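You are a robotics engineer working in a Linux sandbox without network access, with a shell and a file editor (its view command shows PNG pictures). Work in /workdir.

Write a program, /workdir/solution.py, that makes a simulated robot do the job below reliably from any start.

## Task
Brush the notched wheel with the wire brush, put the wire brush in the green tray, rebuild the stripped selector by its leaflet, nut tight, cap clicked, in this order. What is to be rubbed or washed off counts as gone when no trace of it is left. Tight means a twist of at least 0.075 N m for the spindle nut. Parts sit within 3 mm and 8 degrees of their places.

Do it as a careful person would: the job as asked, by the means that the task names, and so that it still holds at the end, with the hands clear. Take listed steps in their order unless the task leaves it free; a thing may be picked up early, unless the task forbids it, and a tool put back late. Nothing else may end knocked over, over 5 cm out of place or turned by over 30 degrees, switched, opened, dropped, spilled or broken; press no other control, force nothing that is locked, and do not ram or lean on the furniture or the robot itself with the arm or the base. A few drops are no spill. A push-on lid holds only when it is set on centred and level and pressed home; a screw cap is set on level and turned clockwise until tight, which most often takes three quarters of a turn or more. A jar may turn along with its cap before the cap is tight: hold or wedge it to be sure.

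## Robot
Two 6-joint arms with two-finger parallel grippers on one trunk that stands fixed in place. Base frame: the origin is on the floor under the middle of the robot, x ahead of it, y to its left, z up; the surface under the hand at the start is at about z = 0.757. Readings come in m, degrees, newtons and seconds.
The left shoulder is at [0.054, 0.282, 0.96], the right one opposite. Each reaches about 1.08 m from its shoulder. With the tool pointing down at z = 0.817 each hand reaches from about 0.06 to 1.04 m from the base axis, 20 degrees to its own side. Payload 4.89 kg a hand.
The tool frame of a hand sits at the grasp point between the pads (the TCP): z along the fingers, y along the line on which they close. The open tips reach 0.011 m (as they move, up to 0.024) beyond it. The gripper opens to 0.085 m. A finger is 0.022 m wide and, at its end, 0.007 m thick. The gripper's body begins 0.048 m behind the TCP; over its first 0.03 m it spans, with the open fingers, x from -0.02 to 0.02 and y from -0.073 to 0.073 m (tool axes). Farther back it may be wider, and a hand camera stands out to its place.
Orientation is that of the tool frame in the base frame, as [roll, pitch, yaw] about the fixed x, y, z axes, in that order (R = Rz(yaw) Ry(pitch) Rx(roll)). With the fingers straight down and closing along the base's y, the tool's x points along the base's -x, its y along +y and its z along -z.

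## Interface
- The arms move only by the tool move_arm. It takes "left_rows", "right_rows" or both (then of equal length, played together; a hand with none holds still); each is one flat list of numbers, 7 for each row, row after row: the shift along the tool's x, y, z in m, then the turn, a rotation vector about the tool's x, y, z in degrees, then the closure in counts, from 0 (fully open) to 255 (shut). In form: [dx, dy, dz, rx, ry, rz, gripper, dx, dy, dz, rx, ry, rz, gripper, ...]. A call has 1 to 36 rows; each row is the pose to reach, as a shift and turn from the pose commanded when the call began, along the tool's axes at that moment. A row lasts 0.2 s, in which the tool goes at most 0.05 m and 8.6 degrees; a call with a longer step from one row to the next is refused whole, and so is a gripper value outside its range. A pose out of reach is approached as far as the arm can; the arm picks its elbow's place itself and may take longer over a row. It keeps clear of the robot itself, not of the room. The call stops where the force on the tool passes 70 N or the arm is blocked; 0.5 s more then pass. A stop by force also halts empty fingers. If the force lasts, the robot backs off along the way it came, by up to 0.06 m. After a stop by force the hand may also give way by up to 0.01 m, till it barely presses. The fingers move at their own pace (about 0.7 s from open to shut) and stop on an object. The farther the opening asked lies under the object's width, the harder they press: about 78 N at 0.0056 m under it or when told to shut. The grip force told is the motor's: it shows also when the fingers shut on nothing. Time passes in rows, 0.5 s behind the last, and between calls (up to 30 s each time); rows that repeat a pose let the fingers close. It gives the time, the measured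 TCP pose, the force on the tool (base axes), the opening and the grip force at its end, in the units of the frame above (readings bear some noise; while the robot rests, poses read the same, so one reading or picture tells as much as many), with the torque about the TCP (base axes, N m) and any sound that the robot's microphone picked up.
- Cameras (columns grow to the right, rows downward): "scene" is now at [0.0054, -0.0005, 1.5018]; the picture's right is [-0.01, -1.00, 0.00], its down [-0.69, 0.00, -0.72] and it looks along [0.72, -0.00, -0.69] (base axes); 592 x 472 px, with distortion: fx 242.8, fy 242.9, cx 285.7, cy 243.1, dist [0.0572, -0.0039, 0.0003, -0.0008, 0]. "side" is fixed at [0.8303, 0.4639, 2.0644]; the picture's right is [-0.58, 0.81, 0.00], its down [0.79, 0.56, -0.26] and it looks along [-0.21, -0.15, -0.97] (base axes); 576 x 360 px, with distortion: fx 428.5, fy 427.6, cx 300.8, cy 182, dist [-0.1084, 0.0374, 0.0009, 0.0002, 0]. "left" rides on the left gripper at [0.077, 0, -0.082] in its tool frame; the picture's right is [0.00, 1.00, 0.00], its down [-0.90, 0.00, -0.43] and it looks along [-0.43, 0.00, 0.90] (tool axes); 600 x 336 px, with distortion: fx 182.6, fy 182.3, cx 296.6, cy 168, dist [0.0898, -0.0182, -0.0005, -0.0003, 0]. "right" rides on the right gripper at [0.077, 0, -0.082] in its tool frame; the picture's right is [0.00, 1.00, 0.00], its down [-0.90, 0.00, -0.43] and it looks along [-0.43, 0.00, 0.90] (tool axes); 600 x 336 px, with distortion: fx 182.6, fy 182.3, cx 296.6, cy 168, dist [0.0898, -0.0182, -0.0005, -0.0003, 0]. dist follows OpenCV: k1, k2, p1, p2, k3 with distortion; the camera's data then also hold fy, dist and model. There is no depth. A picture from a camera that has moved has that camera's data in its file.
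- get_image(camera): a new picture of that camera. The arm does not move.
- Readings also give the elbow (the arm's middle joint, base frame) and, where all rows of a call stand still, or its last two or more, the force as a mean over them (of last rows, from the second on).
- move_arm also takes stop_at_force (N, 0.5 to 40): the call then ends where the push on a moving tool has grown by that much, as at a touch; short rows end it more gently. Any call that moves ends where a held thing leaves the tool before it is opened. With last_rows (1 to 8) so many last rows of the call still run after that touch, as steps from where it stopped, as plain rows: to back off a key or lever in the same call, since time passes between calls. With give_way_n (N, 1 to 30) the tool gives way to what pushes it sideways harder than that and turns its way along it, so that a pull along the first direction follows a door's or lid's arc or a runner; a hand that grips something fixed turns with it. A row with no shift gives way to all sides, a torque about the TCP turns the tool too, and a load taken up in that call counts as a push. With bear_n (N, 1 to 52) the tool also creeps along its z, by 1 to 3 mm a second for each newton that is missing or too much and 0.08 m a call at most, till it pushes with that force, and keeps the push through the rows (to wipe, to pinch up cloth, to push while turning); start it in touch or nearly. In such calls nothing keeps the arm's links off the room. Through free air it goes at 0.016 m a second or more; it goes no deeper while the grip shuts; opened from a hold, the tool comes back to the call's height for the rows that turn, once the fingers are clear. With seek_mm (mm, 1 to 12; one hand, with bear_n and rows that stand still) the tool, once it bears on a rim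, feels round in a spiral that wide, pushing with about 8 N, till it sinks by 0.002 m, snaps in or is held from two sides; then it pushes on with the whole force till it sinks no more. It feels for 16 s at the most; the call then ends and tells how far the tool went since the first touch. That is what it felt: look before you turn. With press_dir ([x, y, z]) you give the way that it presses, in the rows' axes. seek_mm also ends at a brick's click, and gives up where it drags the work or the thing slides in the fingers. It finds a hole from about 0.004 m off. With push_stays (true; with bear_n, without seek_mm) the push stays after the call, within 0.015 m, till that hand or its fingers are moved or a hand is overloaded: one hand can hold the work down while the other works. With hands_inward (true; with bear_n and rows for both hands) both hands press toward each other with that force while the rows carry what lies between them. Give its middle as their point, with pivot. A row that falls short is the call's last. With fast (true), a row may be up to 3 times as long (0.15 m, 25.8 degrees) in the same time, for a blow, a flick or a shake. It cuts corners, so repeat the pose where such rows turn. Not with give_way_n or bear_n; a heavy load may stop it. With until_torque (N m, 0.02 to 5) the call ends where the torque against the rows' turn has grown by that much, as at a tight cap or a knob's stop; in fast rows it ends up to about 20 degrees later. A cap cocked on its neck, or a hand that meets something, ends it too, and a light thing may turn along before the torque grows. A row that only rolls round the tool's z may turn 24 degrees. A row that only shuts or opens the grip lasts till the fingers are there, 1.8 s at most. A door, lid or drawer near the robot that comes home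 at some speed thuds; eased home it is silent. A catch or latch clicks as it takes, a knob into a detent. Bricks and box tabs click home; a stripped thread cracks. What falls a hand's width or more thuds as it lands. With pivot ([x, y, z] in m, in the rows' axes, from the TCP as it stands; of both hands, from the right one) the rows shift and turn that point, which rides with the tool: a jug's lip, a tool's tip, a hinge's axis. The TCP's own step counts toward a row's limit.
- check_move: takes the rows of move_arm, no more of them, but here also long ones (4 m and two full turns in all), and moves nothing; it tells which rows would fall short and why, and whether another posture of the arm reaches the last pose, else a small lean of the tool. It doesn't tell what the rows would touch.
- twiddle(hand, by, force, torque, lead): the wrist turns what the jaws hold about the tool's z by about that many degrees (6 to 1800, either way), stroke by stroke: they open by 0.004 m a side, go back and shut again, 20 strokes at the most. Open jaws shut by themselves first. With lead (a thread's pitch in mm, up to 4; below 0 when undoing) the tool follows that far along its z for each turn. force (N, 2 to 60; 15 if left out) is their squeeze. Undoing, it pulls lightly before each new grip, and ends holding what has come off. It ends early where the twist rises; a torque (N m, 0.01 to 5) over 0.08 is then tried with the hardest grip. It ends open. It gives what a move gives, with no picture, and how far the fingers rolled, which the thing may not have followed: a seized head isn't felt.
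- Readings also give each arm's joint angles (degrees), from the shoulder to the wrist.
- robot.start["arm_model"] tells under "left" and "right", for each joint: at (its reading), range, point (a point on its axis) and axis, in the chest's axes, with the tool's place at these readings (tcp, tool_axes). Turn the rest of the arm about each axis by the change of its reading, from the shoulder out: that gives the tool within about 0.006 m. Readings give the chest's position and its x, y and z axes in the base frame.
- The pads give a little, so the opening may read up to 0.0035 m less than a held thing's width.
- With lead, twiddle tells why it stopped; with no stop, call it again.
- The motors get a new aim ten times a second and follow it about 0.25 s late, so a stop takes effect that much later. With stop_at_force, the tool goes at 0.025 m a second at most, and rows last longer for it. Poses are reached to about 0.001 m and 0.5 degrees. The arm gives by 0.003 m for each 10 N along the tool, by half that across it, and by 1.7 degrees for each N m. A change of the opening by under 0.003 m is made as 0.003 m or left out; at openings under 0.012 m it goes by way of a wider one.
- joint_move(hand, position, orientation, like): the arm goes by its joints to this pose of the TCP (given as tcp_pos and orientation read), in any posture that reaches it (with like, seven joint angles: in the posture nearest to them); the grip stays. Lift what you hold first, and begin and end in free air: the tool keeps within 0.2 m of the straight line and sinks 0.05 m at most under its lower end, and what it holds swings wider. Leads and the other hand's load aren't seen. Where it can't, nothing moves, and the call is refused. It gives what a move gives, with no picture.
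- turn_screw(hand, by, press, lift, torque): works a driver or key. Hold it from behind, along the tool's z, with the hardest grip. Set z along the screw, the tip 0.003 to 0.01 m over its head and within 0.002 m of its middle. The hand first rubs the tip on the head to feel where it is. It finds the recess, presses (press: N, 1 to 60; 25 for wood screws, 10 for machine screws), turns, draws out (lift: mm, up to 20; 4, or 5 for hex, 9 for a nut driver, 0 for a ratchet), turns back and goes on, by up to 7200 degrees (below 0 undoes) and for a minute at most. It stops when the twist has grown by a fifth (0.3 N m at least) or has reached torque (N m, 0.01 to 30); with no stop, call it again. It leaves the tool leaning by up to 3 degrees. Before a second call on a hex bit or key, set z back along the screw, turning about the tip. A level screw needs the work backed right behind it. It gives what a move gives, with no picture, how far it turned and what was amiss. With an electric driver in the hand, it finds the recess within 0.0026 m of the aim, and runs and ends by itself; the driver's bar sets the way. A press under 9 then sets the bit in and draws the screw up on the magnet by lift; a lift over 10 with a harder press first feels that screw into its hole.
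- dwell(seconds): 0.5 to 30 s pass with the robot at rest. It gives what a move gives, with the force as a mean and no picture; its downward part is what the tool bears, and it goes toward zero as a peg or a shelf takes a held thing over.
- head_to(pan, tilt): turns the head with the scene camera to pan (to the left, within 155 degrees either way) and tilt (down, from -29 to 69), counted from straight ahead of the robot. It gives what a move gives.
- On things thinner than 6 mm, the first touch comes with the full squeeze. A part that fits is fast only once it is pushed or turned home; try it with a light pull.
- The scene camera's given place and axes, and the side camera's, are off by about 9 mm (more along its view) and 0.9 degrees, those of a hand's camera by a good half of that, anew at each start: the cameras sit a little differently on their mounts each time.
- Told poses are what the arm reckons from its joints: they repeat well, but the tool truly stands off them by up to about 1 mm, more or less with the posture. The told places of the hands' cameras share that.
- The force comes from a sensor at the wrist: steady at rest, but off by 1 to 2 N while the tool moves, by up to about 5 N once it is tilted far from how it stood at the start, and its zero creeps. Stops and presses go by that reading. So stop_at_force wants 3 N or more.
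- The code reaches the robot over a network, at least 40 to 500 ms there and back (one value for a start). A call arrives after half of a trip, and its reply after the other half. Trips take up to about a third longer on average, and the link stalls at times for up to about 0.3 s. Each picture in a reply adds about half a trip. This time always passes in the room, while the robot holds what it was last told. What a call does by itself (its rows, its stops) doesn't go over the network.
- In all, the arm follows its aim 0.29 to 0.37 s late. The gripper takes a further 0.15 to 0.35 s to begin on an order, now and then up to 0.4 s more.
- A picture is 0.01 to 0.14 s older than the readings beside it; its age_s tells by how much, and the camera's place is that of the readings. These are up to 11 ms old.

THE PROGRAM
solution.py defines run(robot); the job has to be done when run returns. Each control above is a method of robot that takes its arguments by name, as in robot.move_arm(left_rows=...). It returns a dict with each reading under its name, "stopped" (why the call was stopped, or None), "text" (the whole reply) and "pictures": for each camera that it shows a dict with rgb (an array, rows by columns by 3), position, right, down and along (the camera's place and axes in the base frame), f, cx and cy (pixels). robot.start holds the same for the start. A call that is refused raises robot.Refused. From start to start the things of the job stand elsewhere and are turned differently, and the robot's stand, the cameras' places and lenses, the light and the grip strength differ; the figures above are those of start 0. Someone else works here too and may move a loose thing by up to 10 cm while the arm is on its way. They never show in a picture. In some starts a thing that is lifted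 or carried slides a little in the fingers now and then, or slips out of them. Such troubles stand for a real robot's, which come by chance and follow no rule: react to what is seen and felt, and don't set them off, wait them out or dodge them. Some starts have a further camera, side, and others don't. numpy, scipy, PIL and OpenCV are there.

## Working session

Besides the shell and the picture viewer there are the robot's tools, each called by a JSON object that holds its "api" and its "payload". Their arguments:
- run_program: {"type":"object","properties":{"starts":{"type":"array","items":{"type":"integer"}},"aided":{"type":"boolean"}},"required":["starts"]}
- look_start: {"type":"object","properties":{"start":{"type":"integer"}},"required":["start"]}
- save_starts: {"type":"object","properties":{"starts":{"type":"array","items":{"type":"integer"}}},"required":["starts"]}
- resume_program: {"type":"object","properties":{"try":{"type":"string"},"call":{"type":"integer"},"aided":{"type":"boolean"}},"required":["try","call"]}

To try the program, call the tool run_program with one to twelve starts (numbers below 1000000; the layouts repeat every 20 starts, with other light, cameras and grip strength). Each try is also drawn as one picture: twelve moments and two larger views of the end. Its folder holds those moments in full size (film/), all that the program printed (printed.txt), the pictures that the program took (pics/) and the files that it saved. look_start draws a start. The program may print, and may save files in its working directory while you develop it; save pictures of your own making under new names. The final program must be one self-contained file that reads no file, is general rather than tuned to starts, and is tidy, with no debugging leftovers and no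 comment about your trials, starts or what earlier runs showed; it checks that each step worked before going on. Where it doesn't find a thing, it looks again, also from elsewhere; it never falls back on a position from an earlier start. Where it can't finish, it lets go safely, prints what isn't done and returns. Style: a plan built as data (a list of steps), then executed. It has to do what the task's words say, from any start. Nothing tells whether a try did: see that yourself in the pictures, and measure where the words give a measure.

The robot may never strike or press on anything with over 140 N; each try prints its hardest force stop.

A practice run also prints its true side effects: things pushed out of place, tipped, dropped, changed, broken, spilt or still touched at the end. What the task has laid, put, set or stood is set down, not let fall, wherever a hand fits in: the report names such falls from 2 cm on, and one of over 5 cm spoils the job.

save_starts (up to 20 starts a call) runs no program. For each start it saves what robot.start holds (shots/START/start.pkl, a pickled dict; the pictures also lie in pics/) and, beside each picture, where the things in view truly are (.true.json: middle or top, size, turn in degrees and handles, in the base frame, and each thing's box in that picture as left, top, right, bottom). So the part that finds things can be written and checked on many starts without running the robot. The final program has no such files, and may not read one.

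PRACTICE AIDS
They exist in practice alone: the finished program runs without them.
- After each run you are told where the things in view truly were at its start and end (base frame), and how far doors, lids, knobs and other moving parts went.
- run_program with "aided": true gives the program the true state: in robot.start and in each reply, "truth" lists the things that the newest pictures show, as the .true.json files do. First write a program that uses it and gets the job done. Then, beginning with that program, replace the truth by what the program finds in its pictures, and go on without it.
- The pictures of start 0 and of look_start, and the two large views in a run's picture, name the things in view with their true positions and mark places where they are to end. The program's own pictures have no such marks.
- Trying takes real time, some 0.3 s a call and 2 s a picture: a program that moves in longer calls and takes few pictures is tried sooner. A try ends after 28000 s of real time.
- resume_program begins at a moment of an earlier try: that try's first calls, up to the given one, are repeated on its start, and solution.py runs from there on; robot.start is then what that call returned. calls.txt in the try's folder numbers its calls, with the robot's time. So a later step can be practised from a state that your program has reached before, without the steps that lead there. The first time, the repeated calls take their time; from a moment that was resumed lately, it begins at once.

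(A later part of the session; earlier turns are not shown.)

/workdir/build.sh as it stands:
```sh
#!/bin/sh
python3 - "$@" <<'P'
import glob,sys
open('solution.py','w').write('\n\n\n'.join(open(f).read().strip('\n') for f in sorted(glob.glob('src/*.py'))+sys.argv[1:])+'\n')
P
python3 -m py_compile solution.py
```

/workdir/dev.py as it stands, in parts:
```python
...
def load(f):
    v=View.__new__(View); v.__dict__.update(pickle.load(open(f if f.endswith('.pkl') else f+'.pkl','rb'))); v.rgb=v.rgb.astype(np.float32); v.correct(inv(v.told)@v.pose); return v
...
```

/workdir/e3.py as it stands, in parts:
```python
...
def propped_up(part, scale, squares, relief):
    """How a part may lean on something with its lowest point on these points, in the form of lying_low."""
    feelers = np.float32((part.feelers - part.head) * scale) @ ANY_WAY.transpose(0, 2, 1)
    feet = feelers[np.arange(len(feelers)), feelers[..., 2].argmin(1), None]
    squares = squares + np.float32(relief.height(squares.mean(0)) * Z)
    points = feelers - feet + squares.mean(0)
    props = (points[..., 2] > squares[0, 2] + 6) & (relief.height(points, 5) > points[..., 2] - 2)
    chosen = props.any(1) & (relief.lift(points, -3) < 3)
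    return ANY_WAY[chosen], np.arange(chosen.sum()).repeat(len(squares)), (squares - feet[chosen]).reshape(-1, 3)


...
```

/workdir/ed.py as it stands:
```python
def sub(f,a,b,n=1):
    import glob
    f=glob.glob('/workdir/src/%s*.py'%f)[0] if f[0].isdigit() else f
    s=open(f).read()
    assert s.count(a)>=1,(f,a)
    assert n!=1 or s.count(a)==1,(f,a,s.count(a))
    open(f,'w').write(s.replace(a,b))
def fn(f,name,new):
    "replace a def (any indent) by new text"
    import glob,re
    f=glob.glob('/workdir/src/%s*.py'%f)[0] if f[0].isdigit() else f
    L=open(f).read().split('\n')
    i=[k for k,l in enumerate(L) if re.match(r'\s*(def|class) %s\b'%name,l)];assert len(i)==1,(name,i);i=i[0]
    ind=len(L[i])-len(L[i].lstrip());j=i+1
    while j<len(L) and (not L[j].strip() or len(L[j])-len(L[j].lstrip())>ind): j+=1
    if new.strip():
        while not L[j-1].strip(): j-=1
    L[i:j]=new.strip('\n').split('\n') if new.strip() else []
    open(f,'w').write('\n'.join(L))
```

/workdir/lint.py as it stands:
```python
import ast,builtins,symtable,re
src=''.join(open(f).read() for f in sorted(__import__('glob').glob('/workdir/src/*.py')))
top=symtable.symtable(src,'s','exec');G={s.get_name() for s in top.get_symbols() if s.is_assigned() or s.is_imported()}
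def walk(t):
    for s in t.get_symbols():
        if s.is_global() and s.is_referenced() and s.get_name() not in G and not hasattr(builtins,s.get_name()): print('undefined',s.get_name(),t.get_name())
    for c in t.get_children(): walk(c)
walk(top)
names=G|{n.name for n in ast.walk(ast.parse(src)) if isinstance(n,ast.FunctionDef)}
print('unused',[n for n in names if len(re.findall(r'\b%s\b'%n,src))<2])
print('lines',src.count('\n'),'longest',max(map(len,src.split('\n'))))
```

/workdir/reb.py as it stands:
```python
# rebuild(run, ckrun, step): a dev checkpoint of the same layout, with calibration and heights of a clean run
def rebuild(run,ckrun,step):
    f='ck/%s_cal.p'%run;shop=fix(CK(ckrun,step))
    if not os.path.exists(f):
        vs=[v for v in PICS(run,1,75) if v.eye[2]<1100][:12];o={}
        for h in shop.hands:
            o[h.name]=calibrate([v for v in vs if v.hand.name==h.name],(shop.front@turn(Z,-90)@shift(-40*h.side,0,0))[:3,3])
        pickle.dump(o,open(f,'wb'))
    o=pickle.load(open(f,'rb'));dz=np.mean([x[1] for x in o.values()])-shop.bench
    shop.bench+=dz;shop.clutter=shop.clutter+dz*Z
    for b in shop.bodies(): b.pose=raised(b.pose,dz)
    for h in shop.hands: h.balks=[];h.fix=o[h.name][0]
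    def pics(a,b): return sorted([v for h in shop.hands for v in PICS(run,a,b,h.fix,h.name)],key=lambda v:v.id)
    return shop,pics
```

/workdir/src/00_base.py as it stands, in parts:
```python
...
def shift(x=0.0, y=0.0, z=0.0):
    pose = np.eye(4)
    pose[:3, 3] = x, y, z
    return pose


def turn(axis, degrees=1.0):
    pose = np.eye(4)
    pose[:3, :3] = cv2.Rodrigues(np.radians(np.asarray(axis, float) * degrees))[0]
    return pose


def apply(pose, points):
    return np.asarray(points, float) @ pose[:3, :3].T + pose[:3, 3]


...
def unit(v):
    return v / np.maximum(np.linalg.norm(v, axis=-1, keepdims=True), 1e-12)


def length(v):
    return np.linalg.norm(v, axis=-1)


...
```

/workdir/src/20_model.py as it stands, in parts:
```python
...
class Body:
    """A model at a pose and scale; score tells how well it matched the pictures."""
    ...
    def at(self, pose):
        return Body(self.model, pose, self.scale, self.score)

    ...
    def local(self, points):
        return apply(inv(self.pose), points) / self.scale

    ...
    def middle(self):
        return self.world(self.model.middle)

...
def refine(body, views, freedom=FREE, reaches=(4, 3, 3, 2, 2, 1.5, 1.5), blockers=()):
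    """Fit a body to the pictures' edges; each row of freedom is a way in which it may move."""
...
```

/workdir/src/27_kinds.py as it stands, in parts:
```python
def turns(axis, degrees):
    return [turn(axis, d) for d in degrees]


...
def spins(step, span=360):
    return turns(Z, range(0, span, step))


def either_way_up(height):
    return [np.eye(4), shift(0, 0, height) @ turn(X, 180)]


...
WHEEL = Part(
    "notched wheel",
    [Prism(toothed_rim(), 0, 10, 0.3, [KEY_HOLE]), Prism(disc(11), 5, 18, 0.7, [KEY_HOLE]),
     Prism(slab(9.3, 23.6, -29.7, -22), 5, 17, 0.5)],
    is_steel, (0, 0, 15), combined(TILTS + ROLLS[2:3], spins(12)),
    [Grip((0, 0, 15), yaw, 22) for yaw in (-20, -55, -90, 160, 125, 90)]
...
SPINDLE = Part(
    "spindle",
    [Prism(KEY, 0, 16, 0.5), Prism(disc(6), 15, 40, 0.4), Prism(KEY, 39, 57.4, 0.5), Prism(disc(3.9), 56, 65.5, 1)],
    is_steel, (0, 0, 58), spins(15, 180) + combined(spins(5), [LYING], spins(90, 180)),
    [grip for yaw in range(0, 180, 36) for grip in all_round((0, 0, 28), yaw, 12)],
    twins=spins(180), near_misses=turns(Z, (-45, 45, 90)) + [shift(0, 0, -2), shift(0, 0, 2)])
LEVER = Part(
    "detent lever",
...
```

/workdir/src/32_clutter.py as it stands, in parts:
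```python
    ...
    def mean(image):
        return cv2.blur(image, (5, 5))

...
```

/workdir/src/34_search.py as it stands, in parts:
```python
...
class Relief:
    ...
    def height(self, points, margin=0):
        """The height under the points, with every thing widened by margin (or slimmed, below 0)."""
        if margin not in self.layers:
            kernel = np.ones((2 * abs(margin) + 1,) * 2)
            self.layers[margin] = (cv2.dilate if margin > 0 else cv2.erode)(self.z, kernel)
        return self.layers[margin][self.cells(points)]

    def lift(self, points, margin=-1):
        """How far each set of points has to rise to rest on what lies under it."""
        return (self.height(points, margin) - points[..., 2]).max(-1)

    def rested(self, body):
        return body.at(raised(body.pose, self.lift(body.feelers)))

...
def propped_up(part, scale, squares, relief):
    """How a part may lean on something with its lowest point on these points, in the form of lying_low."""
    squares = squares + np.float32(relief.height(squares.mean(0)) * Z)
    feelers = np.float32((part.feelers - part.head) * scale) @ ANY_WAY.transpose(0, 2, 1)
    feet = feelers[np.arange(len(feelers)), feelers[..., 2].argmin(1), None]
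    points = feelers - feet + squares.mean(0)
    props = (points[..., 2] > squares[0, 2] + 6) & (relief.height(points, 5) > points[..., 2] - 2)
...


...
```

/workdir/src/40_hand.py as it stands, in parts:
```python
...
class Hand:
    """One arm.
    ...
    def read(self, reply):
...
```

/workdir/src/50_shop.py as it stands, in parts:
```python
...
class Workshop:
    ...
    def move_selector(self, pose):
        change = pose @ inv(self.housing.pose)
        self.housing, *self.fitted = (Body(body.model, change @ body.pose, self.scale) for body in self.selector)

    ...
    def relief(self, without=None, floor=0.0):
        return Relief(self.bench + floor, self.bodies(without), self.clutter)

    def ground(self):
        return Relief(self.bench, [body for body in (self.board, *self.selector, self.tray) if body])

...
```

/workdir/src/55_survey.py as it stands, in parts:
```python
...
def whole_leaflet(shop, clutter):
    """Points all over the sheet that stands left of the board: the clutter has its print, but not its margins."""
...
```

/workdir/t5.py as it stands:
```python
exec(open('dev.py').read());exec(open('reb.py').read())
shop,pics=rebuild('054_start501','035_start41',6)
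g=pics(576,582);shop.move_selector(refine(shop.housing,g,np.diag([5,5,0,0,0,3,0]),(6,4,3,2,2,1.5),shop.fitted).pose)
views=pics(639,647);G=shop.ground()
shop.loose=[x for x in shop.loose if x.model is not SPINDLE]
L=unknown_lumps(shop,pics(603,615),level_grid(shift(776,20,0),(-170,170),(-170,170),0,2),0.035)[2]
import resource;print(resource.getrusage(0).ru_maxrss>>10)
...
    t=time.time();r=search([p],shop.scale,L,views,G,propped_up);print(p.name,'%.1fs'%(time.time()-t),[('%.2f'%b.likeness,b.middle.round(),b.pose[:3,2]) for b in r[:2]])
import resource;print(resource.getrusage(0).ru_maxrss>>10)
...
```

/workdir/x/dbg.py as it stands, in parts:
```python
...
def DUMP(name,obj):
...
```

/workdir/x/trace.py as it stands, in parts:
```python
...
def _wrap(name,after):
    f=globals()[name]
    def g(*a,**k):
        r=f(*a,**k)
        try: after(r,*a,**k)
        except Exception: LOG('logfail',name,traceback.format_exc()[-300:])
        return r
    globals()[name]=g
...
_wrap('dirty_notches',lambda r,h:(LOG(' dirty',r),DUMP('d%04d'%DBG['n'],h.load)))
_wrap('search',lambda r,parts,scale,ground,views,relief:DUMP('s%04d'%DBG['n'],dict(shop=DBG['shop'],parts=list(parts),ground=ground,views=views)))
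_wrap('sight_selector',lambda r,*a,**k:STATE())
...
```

```bash
cd /workdir; cat > e4.py <<'E'
from ed import *
sub('34','''    chosen = props.any(1) & (relief.lift(points, -3) < 3)
    return ANY_WAY[chosen], np.arange(chosen.sum()).repeat(len(squares)), (squares - feet[chosen]).reshape(-1, 3)''','''    chosen = np.flatnonzero(props.any(1) & (relief.lift(points, -3) < 3))[:1500]
    return ANY_WAY[chosen], np.arange(len(chosen)).repeat(len(squares)), (squares - feet[chosen]).reshape(-1, 3)''')
sub('34','''    feelers = np.float32((part.feelers - part.head) * scale) @ ANY_WAY.transpose(0, 2, 1)
    feet = feelers[np.arange(len(feelers)), feelers[..., 2].argmin(1), None]
    squares = squares + np.float32(relief.height(squares.mean(0)) * Z)
''','''    squares = squares + np.float32(relief.height(squares.mean(0)) * Z)
    feelers = np.float32((part.feelers - part.head) * scale) @ ANY_WAY.transpose(0, 2, 1)
    feet = feelers[np.arange(len(feelers)), feelers[..., 2].argmin(1), None]
''')
E
PYTHONPATH=. python3 e4.py; sed -i 's/^for p in (SPINDLE,ARM,WHEEL,LEVER,ADJUSTER):/import resource;print(resource.getrusage(0).ru_maxrss>>10)\nimport cProfile,pstats;pr=cProfile.Profile();pr.enable()\nfor p in (SPINDLE,ARM):/' t5.py; echo "pr.disable();pstats.Stats(pr).sort_stats('tottime').print_stats(6)" >> t5.py; python3 t5.py | cut -c1-170 | grep -v '^$'
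```

```text
238
spindle 7.1s [('1.31', array([777., -22., 803.]), array([ 0.12, -0.37, -0.92])), ('1.13', array([777., -21., 802.]), array([ 0.14, -0.33, -0.93]))]
shift arm 8.6s [('0.99', array([772., -20., 805.]), array([-0.93, -0.37, -0.03])), ('0.82', array([773., -23., 807.]), array([-0.95, -0.29, -0.07]))]
280
         2010217 function calls (1996774 primitive calls) in 15.735 seconds
   Ordered by: internal time
   List reduced from 298 to 6 due to restriction <6>
   ncalls  tottime  percall  cumtime  percall filename:lineno(function)
       52    2.342    0.045    7.466    0.144 /workdir/src/34_search.py:154(guess_poses)
    81539    2.192    0.000    2.192    0.000 {method 'reduce' of 'numpy.ufunc' objects}
       52    1.210    0.023    2.783    0.054 /workdir/src/34_search.py:143(propped_up)
    10460    0.793    0.000    0.793    0.000 {remap}
     4752    0.790    0.000    2.295    0.000 /workdir/src/20_model.py:140(hides)
     4752    0.708    0.000    1.024    0.000 /workdir/src/20_model.py:136(contains)
```

```bash
cd /workdir && cat > e5.py <<'E'
from ed import *
sub('34','''    props = (points[..., 2] > squares[0, 2] + 6) & (relief.height(points, 5) > points[..., 2] - 2)
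    chosen = np.flatnonzero(props.any(1) & (relief.lift(points, -3) < 3))[:1500]
''','''    toppled = points + 6 * unit((feelers.mean(1, keepdims=True) - feet) * [1, 1, 0]) - 2 * Z
    props = (toppled[..., 2] > squares[0, 2] + 4) & (relief.height(toppled, 1) > toppled[..., 2])
    chosen = np.flatnonzero(props.any(1) & (relief.lift(points, -3) < 3))[:3000]
''')
sub('27','''    twins=spins(180), near_misses=turns(Z, (-45, 45, 90)) + [shift(0, 0, -2), shift(0, 0, 2)])''','''    twins=spins(180),
    near_misses=turns(Z, (-45, 45, 90)) + [shift(0, 0, -2), shift(0, 0, 2), *map(upside_down, (56, 60, 64))])''')
sub('27','''def either_way_up(height):
    return [np.eye(4), shift(0, 0, height) @ turn(X, 180)]''','''def upside_down(height):
    return shift(0, 0, height) @ turn(X, 180)


def either_way_up(height):
    return [np.eye(4), upside_down(height)]''')
E
PYTHONPATH=. python3 e5.py; python3 t5.py | cut -c1-170 | head -4
cat > x/drop.py <<'E'
# practice only: let go of each part once near the housing, to exercise the recovery
_rng=np.random.default_rng(os.getpid());_play0=Hand.play;_dropped={}
def _play_drop(h,poses,**k):
    shop=DBG['shop'];n=len(shop.fitted)
    if h.load and not k and DBG.get('seating') and n not in _dropped:
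        r=DBG.setdefault(('r',n),_rng.uniform(15,115))
        for i,p in enumerate(poses):
            m=shop.housing.local(h.load.at(p@h.load.pose).middle)
            if length(m[:2])<r and m[2]>70:
                _dropped[n]=1;_play0(h,poses[:i+1]);h.opening=h.gap+9;_play0(h,[h.aim]);h.opening=0
                LOG('DROP',h.load.model.name,m.round());return _play0(h,[h.aim])
    return _play0(h,poses,**k)
Hand.play=_play_drop
_mr=make_ready
def make_ready(shop,part,grips,hands,seat=None):
    DBG['seating']=0;r=_mr(shop,part,grips,hands,seat);DBG['seating']=seat is not None;return r
def _tell(r,shop,b):
    for t in DBG.get('truth') or []:
        if 'size' in t and 'centre' in t and t['name'].split()[-1]==b.model.name.split()[-1] and t['name'] not in('domed hub cap','roller lever','selector wheel') and not b.score:
            LOG('  TRUE',t['name'],apply(inv(shop.housing.pose),np.array(t['centre'])*1000).round(),'t',t['tilt'])
_wrap('confirm',_tell)
E
for r in 037_start60 035_start41 037_start62 038_start83 037_start66 038_start71 038_start72 038_start69; do ls runs/$r/c_5_*; done
```

```text
237
spindle 12.9s [('2.05', array([777., -20., 806.]), array([-0.12,  0.37,  0.92])), ('2.05', array([777., -20., 806.]), array([-0.12,  0.37,  0.92]))]
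shift arm 9.5s [('0.84', array([772., -19., 805.]), array([-0.87, -0.5 ,  0.02])), ('0.82', array([773., -23., 807.]), array([-0.95, -0.29, -0.07]))]
360
runs/037_start60/c_5_349_642.6.p
runs/035_start41/c_5_336_678.6.p
runs/037_start62/c_5_320_623.1.p
runs/038_start83/c_5_569_1212.0.p
runs/037_start66/c_5_317_643.2.p
runs/038_start71/c_5_353_667.8.p
runs/038_start72/c_5_356_856.5.p
runs/038_start69/c_5_430_783.1.p
```

```bash
cd /workdir && rm x/drop.py && sed -n '543p' runs/054_start501/calls.txt && cat > t6.py <<'E'
exec(open('dev.py').read());exec(open('reb.py').read())
shop,pics=rebuild('054_start501','035_start41',6)
g=pics(576,582);shop.move_selector(refine(shop.housing,g,np.diag([5,5,0,0,0,3,0]),(6,4,3,2,2,1.5),shop.fitted).pose)
shop.clutter=np.vstack([shop.clutter,whole_leaflet(shop,shop.clutter)])
shop.loose=[x for x in shop.loose if x.model is not SPINDLE]
shop.loose.append(shop.ground().rested(Body(SPINDLE,shift(787,24,850),shop.scale)))
w=next(b for b in shop.loose if b.model is WHEEL);w.pose=shift(552-w.middle[0],-3-w.middle[1])@w.pose
DUMP('ck/c_6_543_1000.0',shop)
E
python3 t6.py; echo '{"cap":450,"from":"035_start41","force":"/workdir/ck/c_6_543_1000.0.p","last":7}' > cfg.json; ./build.sh; python3 lint.py; sed -i "s/_wrap('search',lambda r,parts,scale,ground,views,relief:/_wrap('search',lambda r,parts,scale,ground,views,*rest:/" x/trace.py; ./build.sh x/dbg.py x/trace.py
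```

```text
543 1173.7 s get_image
unused []
lines 2600 longest 120
```

{"api": "resume_program", "payload": {"try": "054_start501", "call": 543}}

```text
start 501: the program ran to its end; ended at 1406 s after 112 calls; force stops 0; side effects: none; picture: runs/055_start501/film.png
truly, at the start (base frame, m): wire brush middle [0.915, -0.22, 0.78], turned 59.0 degrees; notched wheel middle [0.773, -0.078, 0.791], turned 81.0 degrees; green tray top [0.685, -0.463, 0.769], turned -92.0 degrees; shift arm middle [0.643, -0.041, 0.783], turned -79.0 degrees; selector spindle middle [0.767, -0.157, 0.806], turned -99.0 degrees; lever spring middle [0.873, 0.13, 0.772], turned 13.0 degrees; detent lever middle [0.79, 0.372, 0.771], turned 2.0 degrees; brass shoe middle [0.702, 0.086, 0.779], turned -58.0 degrees; cable adjuster middle [0.661, -0.135, 0.78], turned -9.0 degrees; cable adjuster middle [0.651, -0.198, 0.78], turned -9.0 degrees; spindle nut middle [0.832, 0.187, 0.779], turned 10.0 degrees; black pivot cap middle [0.795, 0.251, 0.779], turned -45.0 degrees; green tray middle [0.685, -0.463, 0.772], turned -92.0 degrees; piston middle [0.545, -0.641, 0.794], turned -69.0 degrees; selector parts board middle [0.745, 0.046, 0.779], turned -99.0 degrees; selector housing middle [0.791, 0.049, 0.818], turned -99.0 degrees
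truly, at the end (base frame, m): wire brush middle [0.687, -0.464, 0.784], turned -92.0 degrees; notched wheel middle [0.552, -0.003, 0.774], turned -1.0 degrees; green tray top [0.685, -0.461, 0.769], turned -92.0 degrees; shift arm middle [0.769, 0.052, 0.808], turned -99.0 degrees; selector spindle middle [0.79, 0.049, 0.831], turned -99.0 degrees; detent lever middle [0.79, 0.372, 0.771], turned 2.0 degrees; brass shoe middle [0.716, 0.152, 0.779], turned -61.0 degrees; cable adjuster middle [0.661, -0.135, 0.78], turned -9.0 degrees; cable adjuster middle [0.651, -0.198, 0.78], turned -9.0 degrees; spindle nut middle [0.832, 0.187, 0.779], turned 10.0 degrees; selector housing middle [0.791, 0.048, 0.818], turned -99.0 degrees; selector parts board middle [0.745, 0.046, 0.779], turned -99.0 degrees; domed hub cap middle [1.05, -0.097, 0.803], turned -99.0 degrees; flywheel side crankcase middle [1.037, -0.035, 0.794], turned -99.0 degrees; selector wheel middle [1.043, 0.222, 0.815], turned to 0.0 degrees (shut -36.0, open 36.0); piston middle [0.545, -0.641, 0.794], turned -69.0 degrees
truly, parts that move: roller lever turns from 0 (shut) to 18 (open) degrees: 0.1 at the start, 0.1 to 0.1 on the way, 0.1 at the end; selector wheel turns from -36 (shut) to 36 (open) degrees: 0 at the start, 0 to 0 on the way, 0 at the end; degreaser spray trigger turns from 0 (shut) to 20 (open) degrees: -0 at the start, -0 to -0 on the way, -0 at the end; lever roller turns from 0 (shut) to 360 (open) degrees: 0.2 at the start, 0.2 to 0.2 on the way, 0.2 at the end
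```

```bash
cd /workdir && ./build.sh; grep -v "rate \|  > \|force\|  hold\|   touch" runs/055_start501/log.txt | cut -c1-170 | head -50
```

```text
[543|0|c1] resumed /workdir/ck/c_6_543_1000.0.p
[544|1175|c1] STEP 6 put in the spindle
[553|1190|c8]  search spindle L0.44 [  8.5 -17.   65.9] y-172 t90
[553|1190|c8]  confirm None was spindle L0.00 [25.1  0.4 93.3] y99 t0
[576|1237|c12]  search spring L0.15 [-87.9 -87.    6.5] y-143 t89 | cap 0.13 t0
[576|1237|c19]  search spindle L0.17 [-107.6 -104.9   15.7] y-132 t75 | spindle 0.15 t180 | spindle 0.11 t0
[588|1267|c25]  search spindle L0.29 [ 37.5 -33.   27.5] y-121 t95
[588|1267|c36]  search spindle L2.36 [70.2 -2.5 32.4] y133 t23
[598|1296|c38]  confirm spindle L2.19 [70.1 -2.6 32.4] y134 t22 was spindle L2.36 [70.2 -2.5 32.4] y133 t23
[598|1296|c39]  plan_move to spindle L2.24 [  19.  -266.8   23.4] y120 t0 tool tilt 40
[598|1296|c39]  pick right w 12 ah 7.5 open 20 cost 32 tilt 25
[604|1309|c39]   gap 11.6 of 11.8
[620|1339|c41]  confirm spindle L1.77 [  19.3 -266.7   23.4] y120 t0 was spindle L0.00 [  19.  -266.8   23.4] y120 t0
[629|1353|c42]  housing moved [ 0.28 -0.48] 0.00
[629|1353|c42]  pick left w 8.2 ah 0.0 open 16 cost 39 tilt 0
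[634|1364|c42]   gap 8.1 of 8.1
[654|1403|c44]  housing moved [-0.48  0.36] -0.01
[654|1403|c44]  SEAT spindle L2.34 [0.5 0.4 0.2] [ 0. -0. -2.] [0.6]
[654|1403|c44] ALL DONE
[655|1405|c44] END 406 MB []
```

```bash
cd /workdir && ./build.sh && python3 lint.py; wc -l solution.py; ls bak | tail -8; ls runs | tail -8
```

```text
unused []
lines 2600 longest 120
2603 solution.py
solution053.py
src029
src034
src039
src041
src045
src048
src053
053_start514
054_start501
054_start502
054_start503
054_start508
054_start516
054_start519
055_start501
```

```bash
cd /workdir && diff bak/solution053.py solution.py
```

```text
649a650,653
> def upside_down(height):
>     return shift(0, 0, height) @ turn(X, 180)
> 
> 
651c655
<     return [np.eye(4), shift(0, 0, height) @ turn(X, 180)]
---
>     return [np.eye(4), upside_down(height)]
756c760,761
<     twins=spins(180), near_misses=turns(Z, (-45, 45, 90)) + [shift(0, 0, -2), shift(0, 0, 2)])
---
>     twins=spins(180),
>     near_misses=turns(Z, (-45, 45, 90)) + [shift(0, 0, -2), shift(0, 0, 2), *map(upside_down, (56, 60, 64))])
879a885
> ANY_WAY = Rotation.from_quat(np.random.default_rng(0).normal(size=(20000, 4))).as_matrix().astype(np.float32)
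1007,1008c1013,1014
< def guess_poses(part, scale, spot, views, relief):
<     """Bodies of this part, with their heads within 4.5 mm of the spot, whose edges match the views best."""
---
> def lying_low(part, scale, squares, relief):
>     """How a part may lie with its head over these points: orientations, and for each pose an index and the head."""
1011d1016
<     squares = (spot + corners((-3, 0, 3), (-3, 0, 3), [0])).astype(np.float32)
1013d1017
<     spot = np.r_[spot[:2], np.median(lifts)]
1016c1020,1040
<     heads = squares[square] + lifts[square, lie, None] * Z
---
>     return lies, lie, squares[square] + lifts[square, lie, None] * Z
> 
> 
> def propped_up(part, scale, squares, relief):
>     """How a part may lean on something with its lowest point on these points, in the form of lying_low."""
>     squares = squares + np.float32(relief.height(squares.mean(0)) * Z)
>     feelers = np.float32((part.feelers - part.head) * scale) @ ANY_WAY.transpose(0, 2, 1)
>     feet = feelers[np.arange(len(feelers)), feelers[..., 2].argmin(1), None]
>     points = feelers - feet + squares.mean(0)
>     toppled = points + 6 * unit((feelers.mean(1, keepdims=True) - feet) * [1, 1, 0]) - 2 * Z
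>     props = (toppled[..., 2] > squares[0, 2] + 4) & (relief.height(toppled, 1) > toppled[..., 2])
>     chosen = np.flatnonzero(props.any(1) & (relief.lift(points, -3) < 3))[:3000]
>     return ANY_WAY[chosen], np.arange(len(chosen)).repeat(len(squares)), (squares - feet[chosen]).reshape(-1, 3)
> 
> 
> def guess_poses(part, scale, spot, views, relief, manner):
>     """Bodies of this part, resting in this manner within 4.5 mm of the spot, whose edges match the views best."""
>     lies, lie, heads = manner(part, scale, np.float32(spot + corners((-3, 0, 3), (-3, 0, 3), [0])), relief)
>     if not len(lie):
>         return []
>     spot = np.median(heads, 0)
1037c1061,1063
<         bodies.append(Body(part, shift(*heads[best]) @ part.lies[lie[best]] @ shift(*-part.head * scale), scale))
---
>         pose = shift(*heads[best])
>         pose[:3, :3] = lies[lie[best]]
>         bodies.append(Body(part, pose @ shift(*-part.head * scale), scale))
1098,1099c1124,1125
< def search(parts, scale, ground, views, relief):
<     """The bodies of these parts that fit best with their heads over these ground points, best first."""
---
> def search(parts, scale, ground, views, relief, manner=lying_low):
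>     """The bodies of these parts that fit best over these ground points, best first."""
1102c1128
<     guesses = [ranked(guess for spot in spots for guess in guess_poses(part, scale, spot, views, relief))
---
>     guesses = [ranked(guess for spot in spots for guess in guess_poses(part, scale, spot, views, relief, manner))
1764a1791,1793
>     if not any(body.likeness > SURE and body.model in parts for body in found):
>         leaning = search(dict.fromkeys(p for p in parts if p.radius > 12), shop.scale, lump, views, ground, propped_up)
>         found = ranked(found + [body for body in leaning if body.likeness > SURE])
```

```bash
cd /workdir && cp solution.py bak/solution056.py && mkdir -p bak/src056 && cp src/*.py bak/src056/ && sed -n 1770,1860p solution.py; cat ev.py; ls runs/*/s0*.p | wc -l; cat dev.py
```

```text
    if brush:
        note_found(shop, brush)


def unknown_lumps(shop, views, grid, least):
    hulls, clutter = [hull for body in shop.bodies() for hull in body.hulls], Relief(shop.bench, (), shop.clutter)
    lumps = find_lumps(views, shop.ground(), grid, hulls[1:], least)
    return [lump for lump in lumps if np.median(clutter.height(lump, 25)) < shop.bench + 45]


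def identify(shop, lump):
    """The part that a lump looks most like from close by, or None."""
    parts = [part for part in missing_parts(shop) if len(lump) > 4 * (part.radius - 15)]
    if not parts:
        return None
    middle, ground = lump.mean(0), shop.ground()
    views = shop.inspect(0.7 * lump + 0.3 * middle + 6 * Z, floor=OVER_STANDING if SPINDLE in parts else OVER_LYING)
    close = unknown_lumps(shop, views, level_grid(shift(*middle), (-80, 80), (-80, 80), 0, 2), 0.055)
    if not any(length(other[:, None] - lump).min() < 3 for other in close):
        return None
    found = search(dict.fromkeys([*parts, NUT, CAP, SPRING]), shop.scale, lump, views, ground)
    if not any(body.likeness > SURE and body.model in parts for body in found):
        leaning = search(dict.fromkeys(p for p in parts if p.radius > 12), shop.scale, lump, views, ground, propped_up)
        found = ranked(found + [body for body in leaning if body.likeness > SURE])
    return next((levelled(body, views, ground) for body in found if not shop.overlaps(body)), None)


def spot_parts(shop, views, grid):
    """Look closely at whatever lies on the grid until no part is missing."""
    passed, doubtful = [], []
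    while missing_parts(shop) and len(passed) < 9:
        lumps = [lump for lump in unknown_lumps(shop, views, grid, 0.035)
                 if all(length(lump.mean(0) - spot) > 12 for spot in passed)]
        if not lumps:
            break
        lump = min(lumps[:max(1, len(missing_parts(shop)) - 2 * len(passed) - 1)], key=lambda lump: lump[0, 1])
        body = identify(shop, lump)
        if body and body.likeness > SURE and body.model in missing_parts(shop):
            note_found(shop, body)
        else:
            passed.append(lump.mean(0))
            doubtful.append(body)
    for body in ranked(filter(None, doubtful)):
        if body.likeness > LIKELY and body.model in missing_parts(shop) and not shop.overlaps(body):
            note_found(shop, body)


def bore_darkness(cap, views):
    """How much darker than its rim the middle of the cap's lower end is; below 0 for a closed end, 0 if unseen."""
    ratios = [np.median(view.colours(cap.world(np.c_[disc(4.8), np.zeros(32)]))[0])
              / (np.median(view.colours(cap.world(np.c_[disc(1.5), np.zeros(32)]))[0]) + 1)
              for view in views if angle(cap.middle - view.eye, cap.pose[:3, 2]) < 68]
    return np.median(ratios) - 1.2 if ratios else 0


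def confirm(shop, body):
    """A fresh fit of a body that is believed to lie there, or None."""
    part, ground = body.model, shop.ground()
    views = shop.inspect(body.feelers, floor=OVER_STANDING if part is SPINDLE else OVER_LYING)
    best = on_own_merit(polish(settle(body, views, ground), views, ground), views, ground)
    if best.likeness < (SURE if body.score else 1.4 * SURE) or best.score < 0.8 * body.score:
        around = level_grid(shift(*body.middle), *[(-part.radius - 12, part.radius + 12)] * 2, 0, 6).reshape(-1, 3)
        found = ([search_along(part, shop.scale, body.line, views, ground)] if part is BRUSH
                 else search([part], shop.scale, around, views, ground))
        best = ranked([best] + [other for other in found if not shop.overlaps(other, body)])[0]
    if part is CAP:
        caps = (best.at(best.pose @ scaled(way, best.scale)) for way in either_way_up(10))
        best = max(caps, key=lambda cap: bore_darkness(cap, views))
    return levelled(best, views, ground) if best.likeness > LIKELY else None


def locate(shop, part):
    """A loose part as it lies now, or None; if it is not where it was, search round that place and then all over."""
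    place = shop.board.pose
    for extent in ("near", "board", "wide", None):
        for body in [body for body in shop.loose if body.model is part][::-1]:
            fresh = confirm(shop, body)
            shop.loose.remove(body)
            if fresh:
                note_found(shop, fresh)
                return fresh
            place = shop.board.frame(*shop.board.local(body.middle)[:2])
        if extent is None:
            return None
        frame, stations, area = {"near": (place, NEAR_VIEWS, NEAR_AREA),
                                 "board": (shop.board.pose, LOW_VIEWS, PARTS_AREA),
                                 "wide": (shop.board.frame(-40, -50, 20), LOW_VIEWS, WIDE_AREA)}[extent]
        views = shop.sweep(frame, stations)
        if stations is LOW_VIEWS:
            measure_board(shop, views)
        if part is BRUSH:
exec(open('dev.py').read())
for R in sorted(sum([glob.glob('runs/'+a) for a in sys.argv[1:]],[])):
    L={int(l[1:].split('|')[0]):l for l in open(R+'/log.txt') if ' search ' in l};o=[]
    for f in sorted(glob.glob(R+'/s0*.p')):
        n=int(f[-6:-2]);d=UNDUMP(f);T=[t for t in TT(d['views']) if tpart(t)];g=d['ground']
        m=re.search(r'search (\w+) L([\d.]+) \[(.*?)\]',L[n])
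        if not m: continue
        p=apply(d['shop'].housing.pose,np.array(m[3].split(),float))
        t=min(T,key=lambda t:length((g-t['c'])[:,:2]).min(),default=None)
        if t is None or length((g-t['c'])[:,:2]).min()>12: o.append('(%s %s)'%(m[1][:4],m[2]))
        else:
            nm=t['name'].split()[-1];e=length(p-t['c'])
            o.append('%s %s'%(m[1][:4],m[2])+('' if nm==m[1] and e<1.8 else ' **%d is %s e%.1f n%d**'%(n,nm,e,len(g))))
    print(R[5:],', '.join(o))
704
import glob,pickle,time,sys,json,os,re
for _f in sorted(glob.glob('/workdir/src/*.py')): exec(compile(open(_f).read(),_f,'exec'))
np.set_printoptions(precision=2,suppress=True,linewidth=170)
def load(f):
    v=View.__new__(View); v.__dict__.update(pickle.load(open(f if f.endswith('.pkl') else f+'.pkl','rb'))); v.rgb=v.rgb.astype(np.float32); v.correct(inv(v.told)@v.pose); return v
def crop(v,P,mm=20,size=300,pts=(),aspect=1.0,gamma=0.8):
    P=np.array(P,float);uv=v.project(P);half=mm*v.focal[0]/((P-v.eye)@v.pose[:3,2]);S=size/2/half
    M=np.array([[-1/S,0,uv[0]+half],[0,-1/S,uv[1]+half*aspect]])
    im=cv2.warpAffine(v.rgb,M,(size,int(size*aspect)),flags=cv2.INTER_CUBIC|cv2.WARP_INVERSE_MAP)
    im=np.ascontiguousarray((255*(im.clip(0,255)/255)**gamma).astype(np.uint8)[...,::-1])
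    for Q,col in zip(pts,[(0,0,255),(0,255,0),(255,255,0),(255,0,255)]):
        for u in v.project(np.array(Q,float).reshape(-1,3)):
            x,y=(M[:,2]-u)*S
            if 0<=x<size-1 and 0<=y<im.shape[0]-1: im[int(y):int(y)+2,int(x):int(x)+2]=col
    return im
def whole(v): return v.rgb[::-1,::-1,::-1].astype(np.uint8)
def grid(ims,n):
    ims=list(ims);h=max(i.shape[0] for i in ims);w=max(i.shape[1] for i in ims)
    ims=[cv2.copyMakeBorder(np.ascontiguousarray(i),0,h-i.shape[0],0,w-i.shape[1],0) for i in ims]
    while len(ims)%n: ims.append(np.zeros_like(ims[0]))
    return np.vstack([np.hstack(ims[i:i+n]) for i in range(0,len(ims),n)])
def label(im,t):
    im=np.ascontiguousarray(im);cv2.putText(im,str(t),(3,13),0,0.45,(0,255,255),1,cv2.LINE_AA);return im
def show(ims,n,f='a'): cv2.imwrite(f'/workdir/v/{f}.png',grid(ims,n))
def truth(s):
    T={}
    for f in glob.glob(f'/workdir/shots/{s%20}/pics/*.true.json'):
        for t in json.load(open(f))['things']:
            if 'centre' in t and 'size' in t:
                n=t['name'].split()[-1];t['c']=np.array(t['centre'])*1000
                if n=='adjuster' and n in T and length(T[n]['c']-t['c'])>10: n='adjuster2'
                T[n]=t
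    return T
def rect(v,F,xs,ys,z=0,res=0.2,g=10,gamma=0.8):
    rgb,_=v.colours(level_grid(F,xs,ys,z,res));im=np.ascontiguousarray((255*(rgb/255)**gamma).astype(np.uint8)[::-1,:,::-1])
    if g:
        for x in range(-(-xs[0]//g)*g,xs[1],g):
            for y in range(-(-ys[0]//g)*g,ys[1],g): cv2.circle(im,(int((x-xs[0])/res),im.shape[0]-1-int((y-ys[0])/res)),1 if x or y else 3,(0,0,255) if x%(5*g) or y%(5*g) else (0,255,255),-1)
    return im
def TB(s):
    h=truth(s)['housing'];return shift(*h['c'][:2],h['foot_top_z'][0]*1000)@turn(Z,h['yaw'])@shift(0,-1.5,0)
def views(s,pat='s*'): return [load(f) for f in sorted(glob.glob(sorted(glob.glob(f'/workdir/runs/*_start{s}'))[-1]+f'/{pat}.pkl')) if 'cal.pkl' not in f]
exec(open('/workdir/x/dbg.py').read()); Hand.look=_look; LOG=print
def near(T,p):
    n=min(T,key=lambda n:length((T[n]['c']-p)[:2])+99*(n in('board','housing')));return n if length((T[n]['c']-p)[:2])<45 else '-'
def short(b): return b.model.name.split()[-1][:4]
def fix(shop):
    if 'board' not in shop.__dict__: shop.board=Body(BOARD,shop.housing.pose,shop.scale)
    return shop
def TT(views):
    o=[]
    for v in views:
        for t in v.truth or []:
            if 'centre' in t and 'size' in t and not any(t['name']==u['name'] and length(np.subtract(t['centre'],u['centre']))<.005 for u in o): t['c']=np.array(t['centre'])*1000;o.append(t)
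    return o
PARTS={p.name.split()[-1]:p for p in (*KIT,BRUSH)}
def tpart(t): return PARTS.get(t['name'].split()[-1]) if t['name'] not in('domed hub cap','roller lever','selector wheel') else None
def PV(R,a,b): return [load(x) for x in sorted(glob.glob('/workdir/runs/%s/p*.pkl'%R)) if a<int(x[-8:-4])<=b]
def CK(R,i): return UNDUMP(glob.glob('/workdir/runs/%s/c_%d_*.p'%(R,i))[0])
Hand.balks=[]
def PICS(run,a,b,fix=None,side=None):
    from PIL import Image
    import types
    o=[]
    for f in sorted(glob.glob('/workdir/runs/%s/pics/*.json'%run),key=lambda f:int(os.path.basename(f).split('_')[0])):
        n,c=os.path.basename(f)[:-5].split('_')
        if not a<=int(n)<=b or c not in('left','right') or side and c!=side: continue
        j=json.load(open(f));j['rgb']=np.array(Image.open(f[:-4]+'png').convert('RGB'))
        h=types.SimpleNamespace(pose=View(j).told@inv(MOUNT),gap=85,fix=np.eye(4) if fix is None else fix,name=c)
        v=View(j,h);v.id=int(n);o.append(v)
    return o
```

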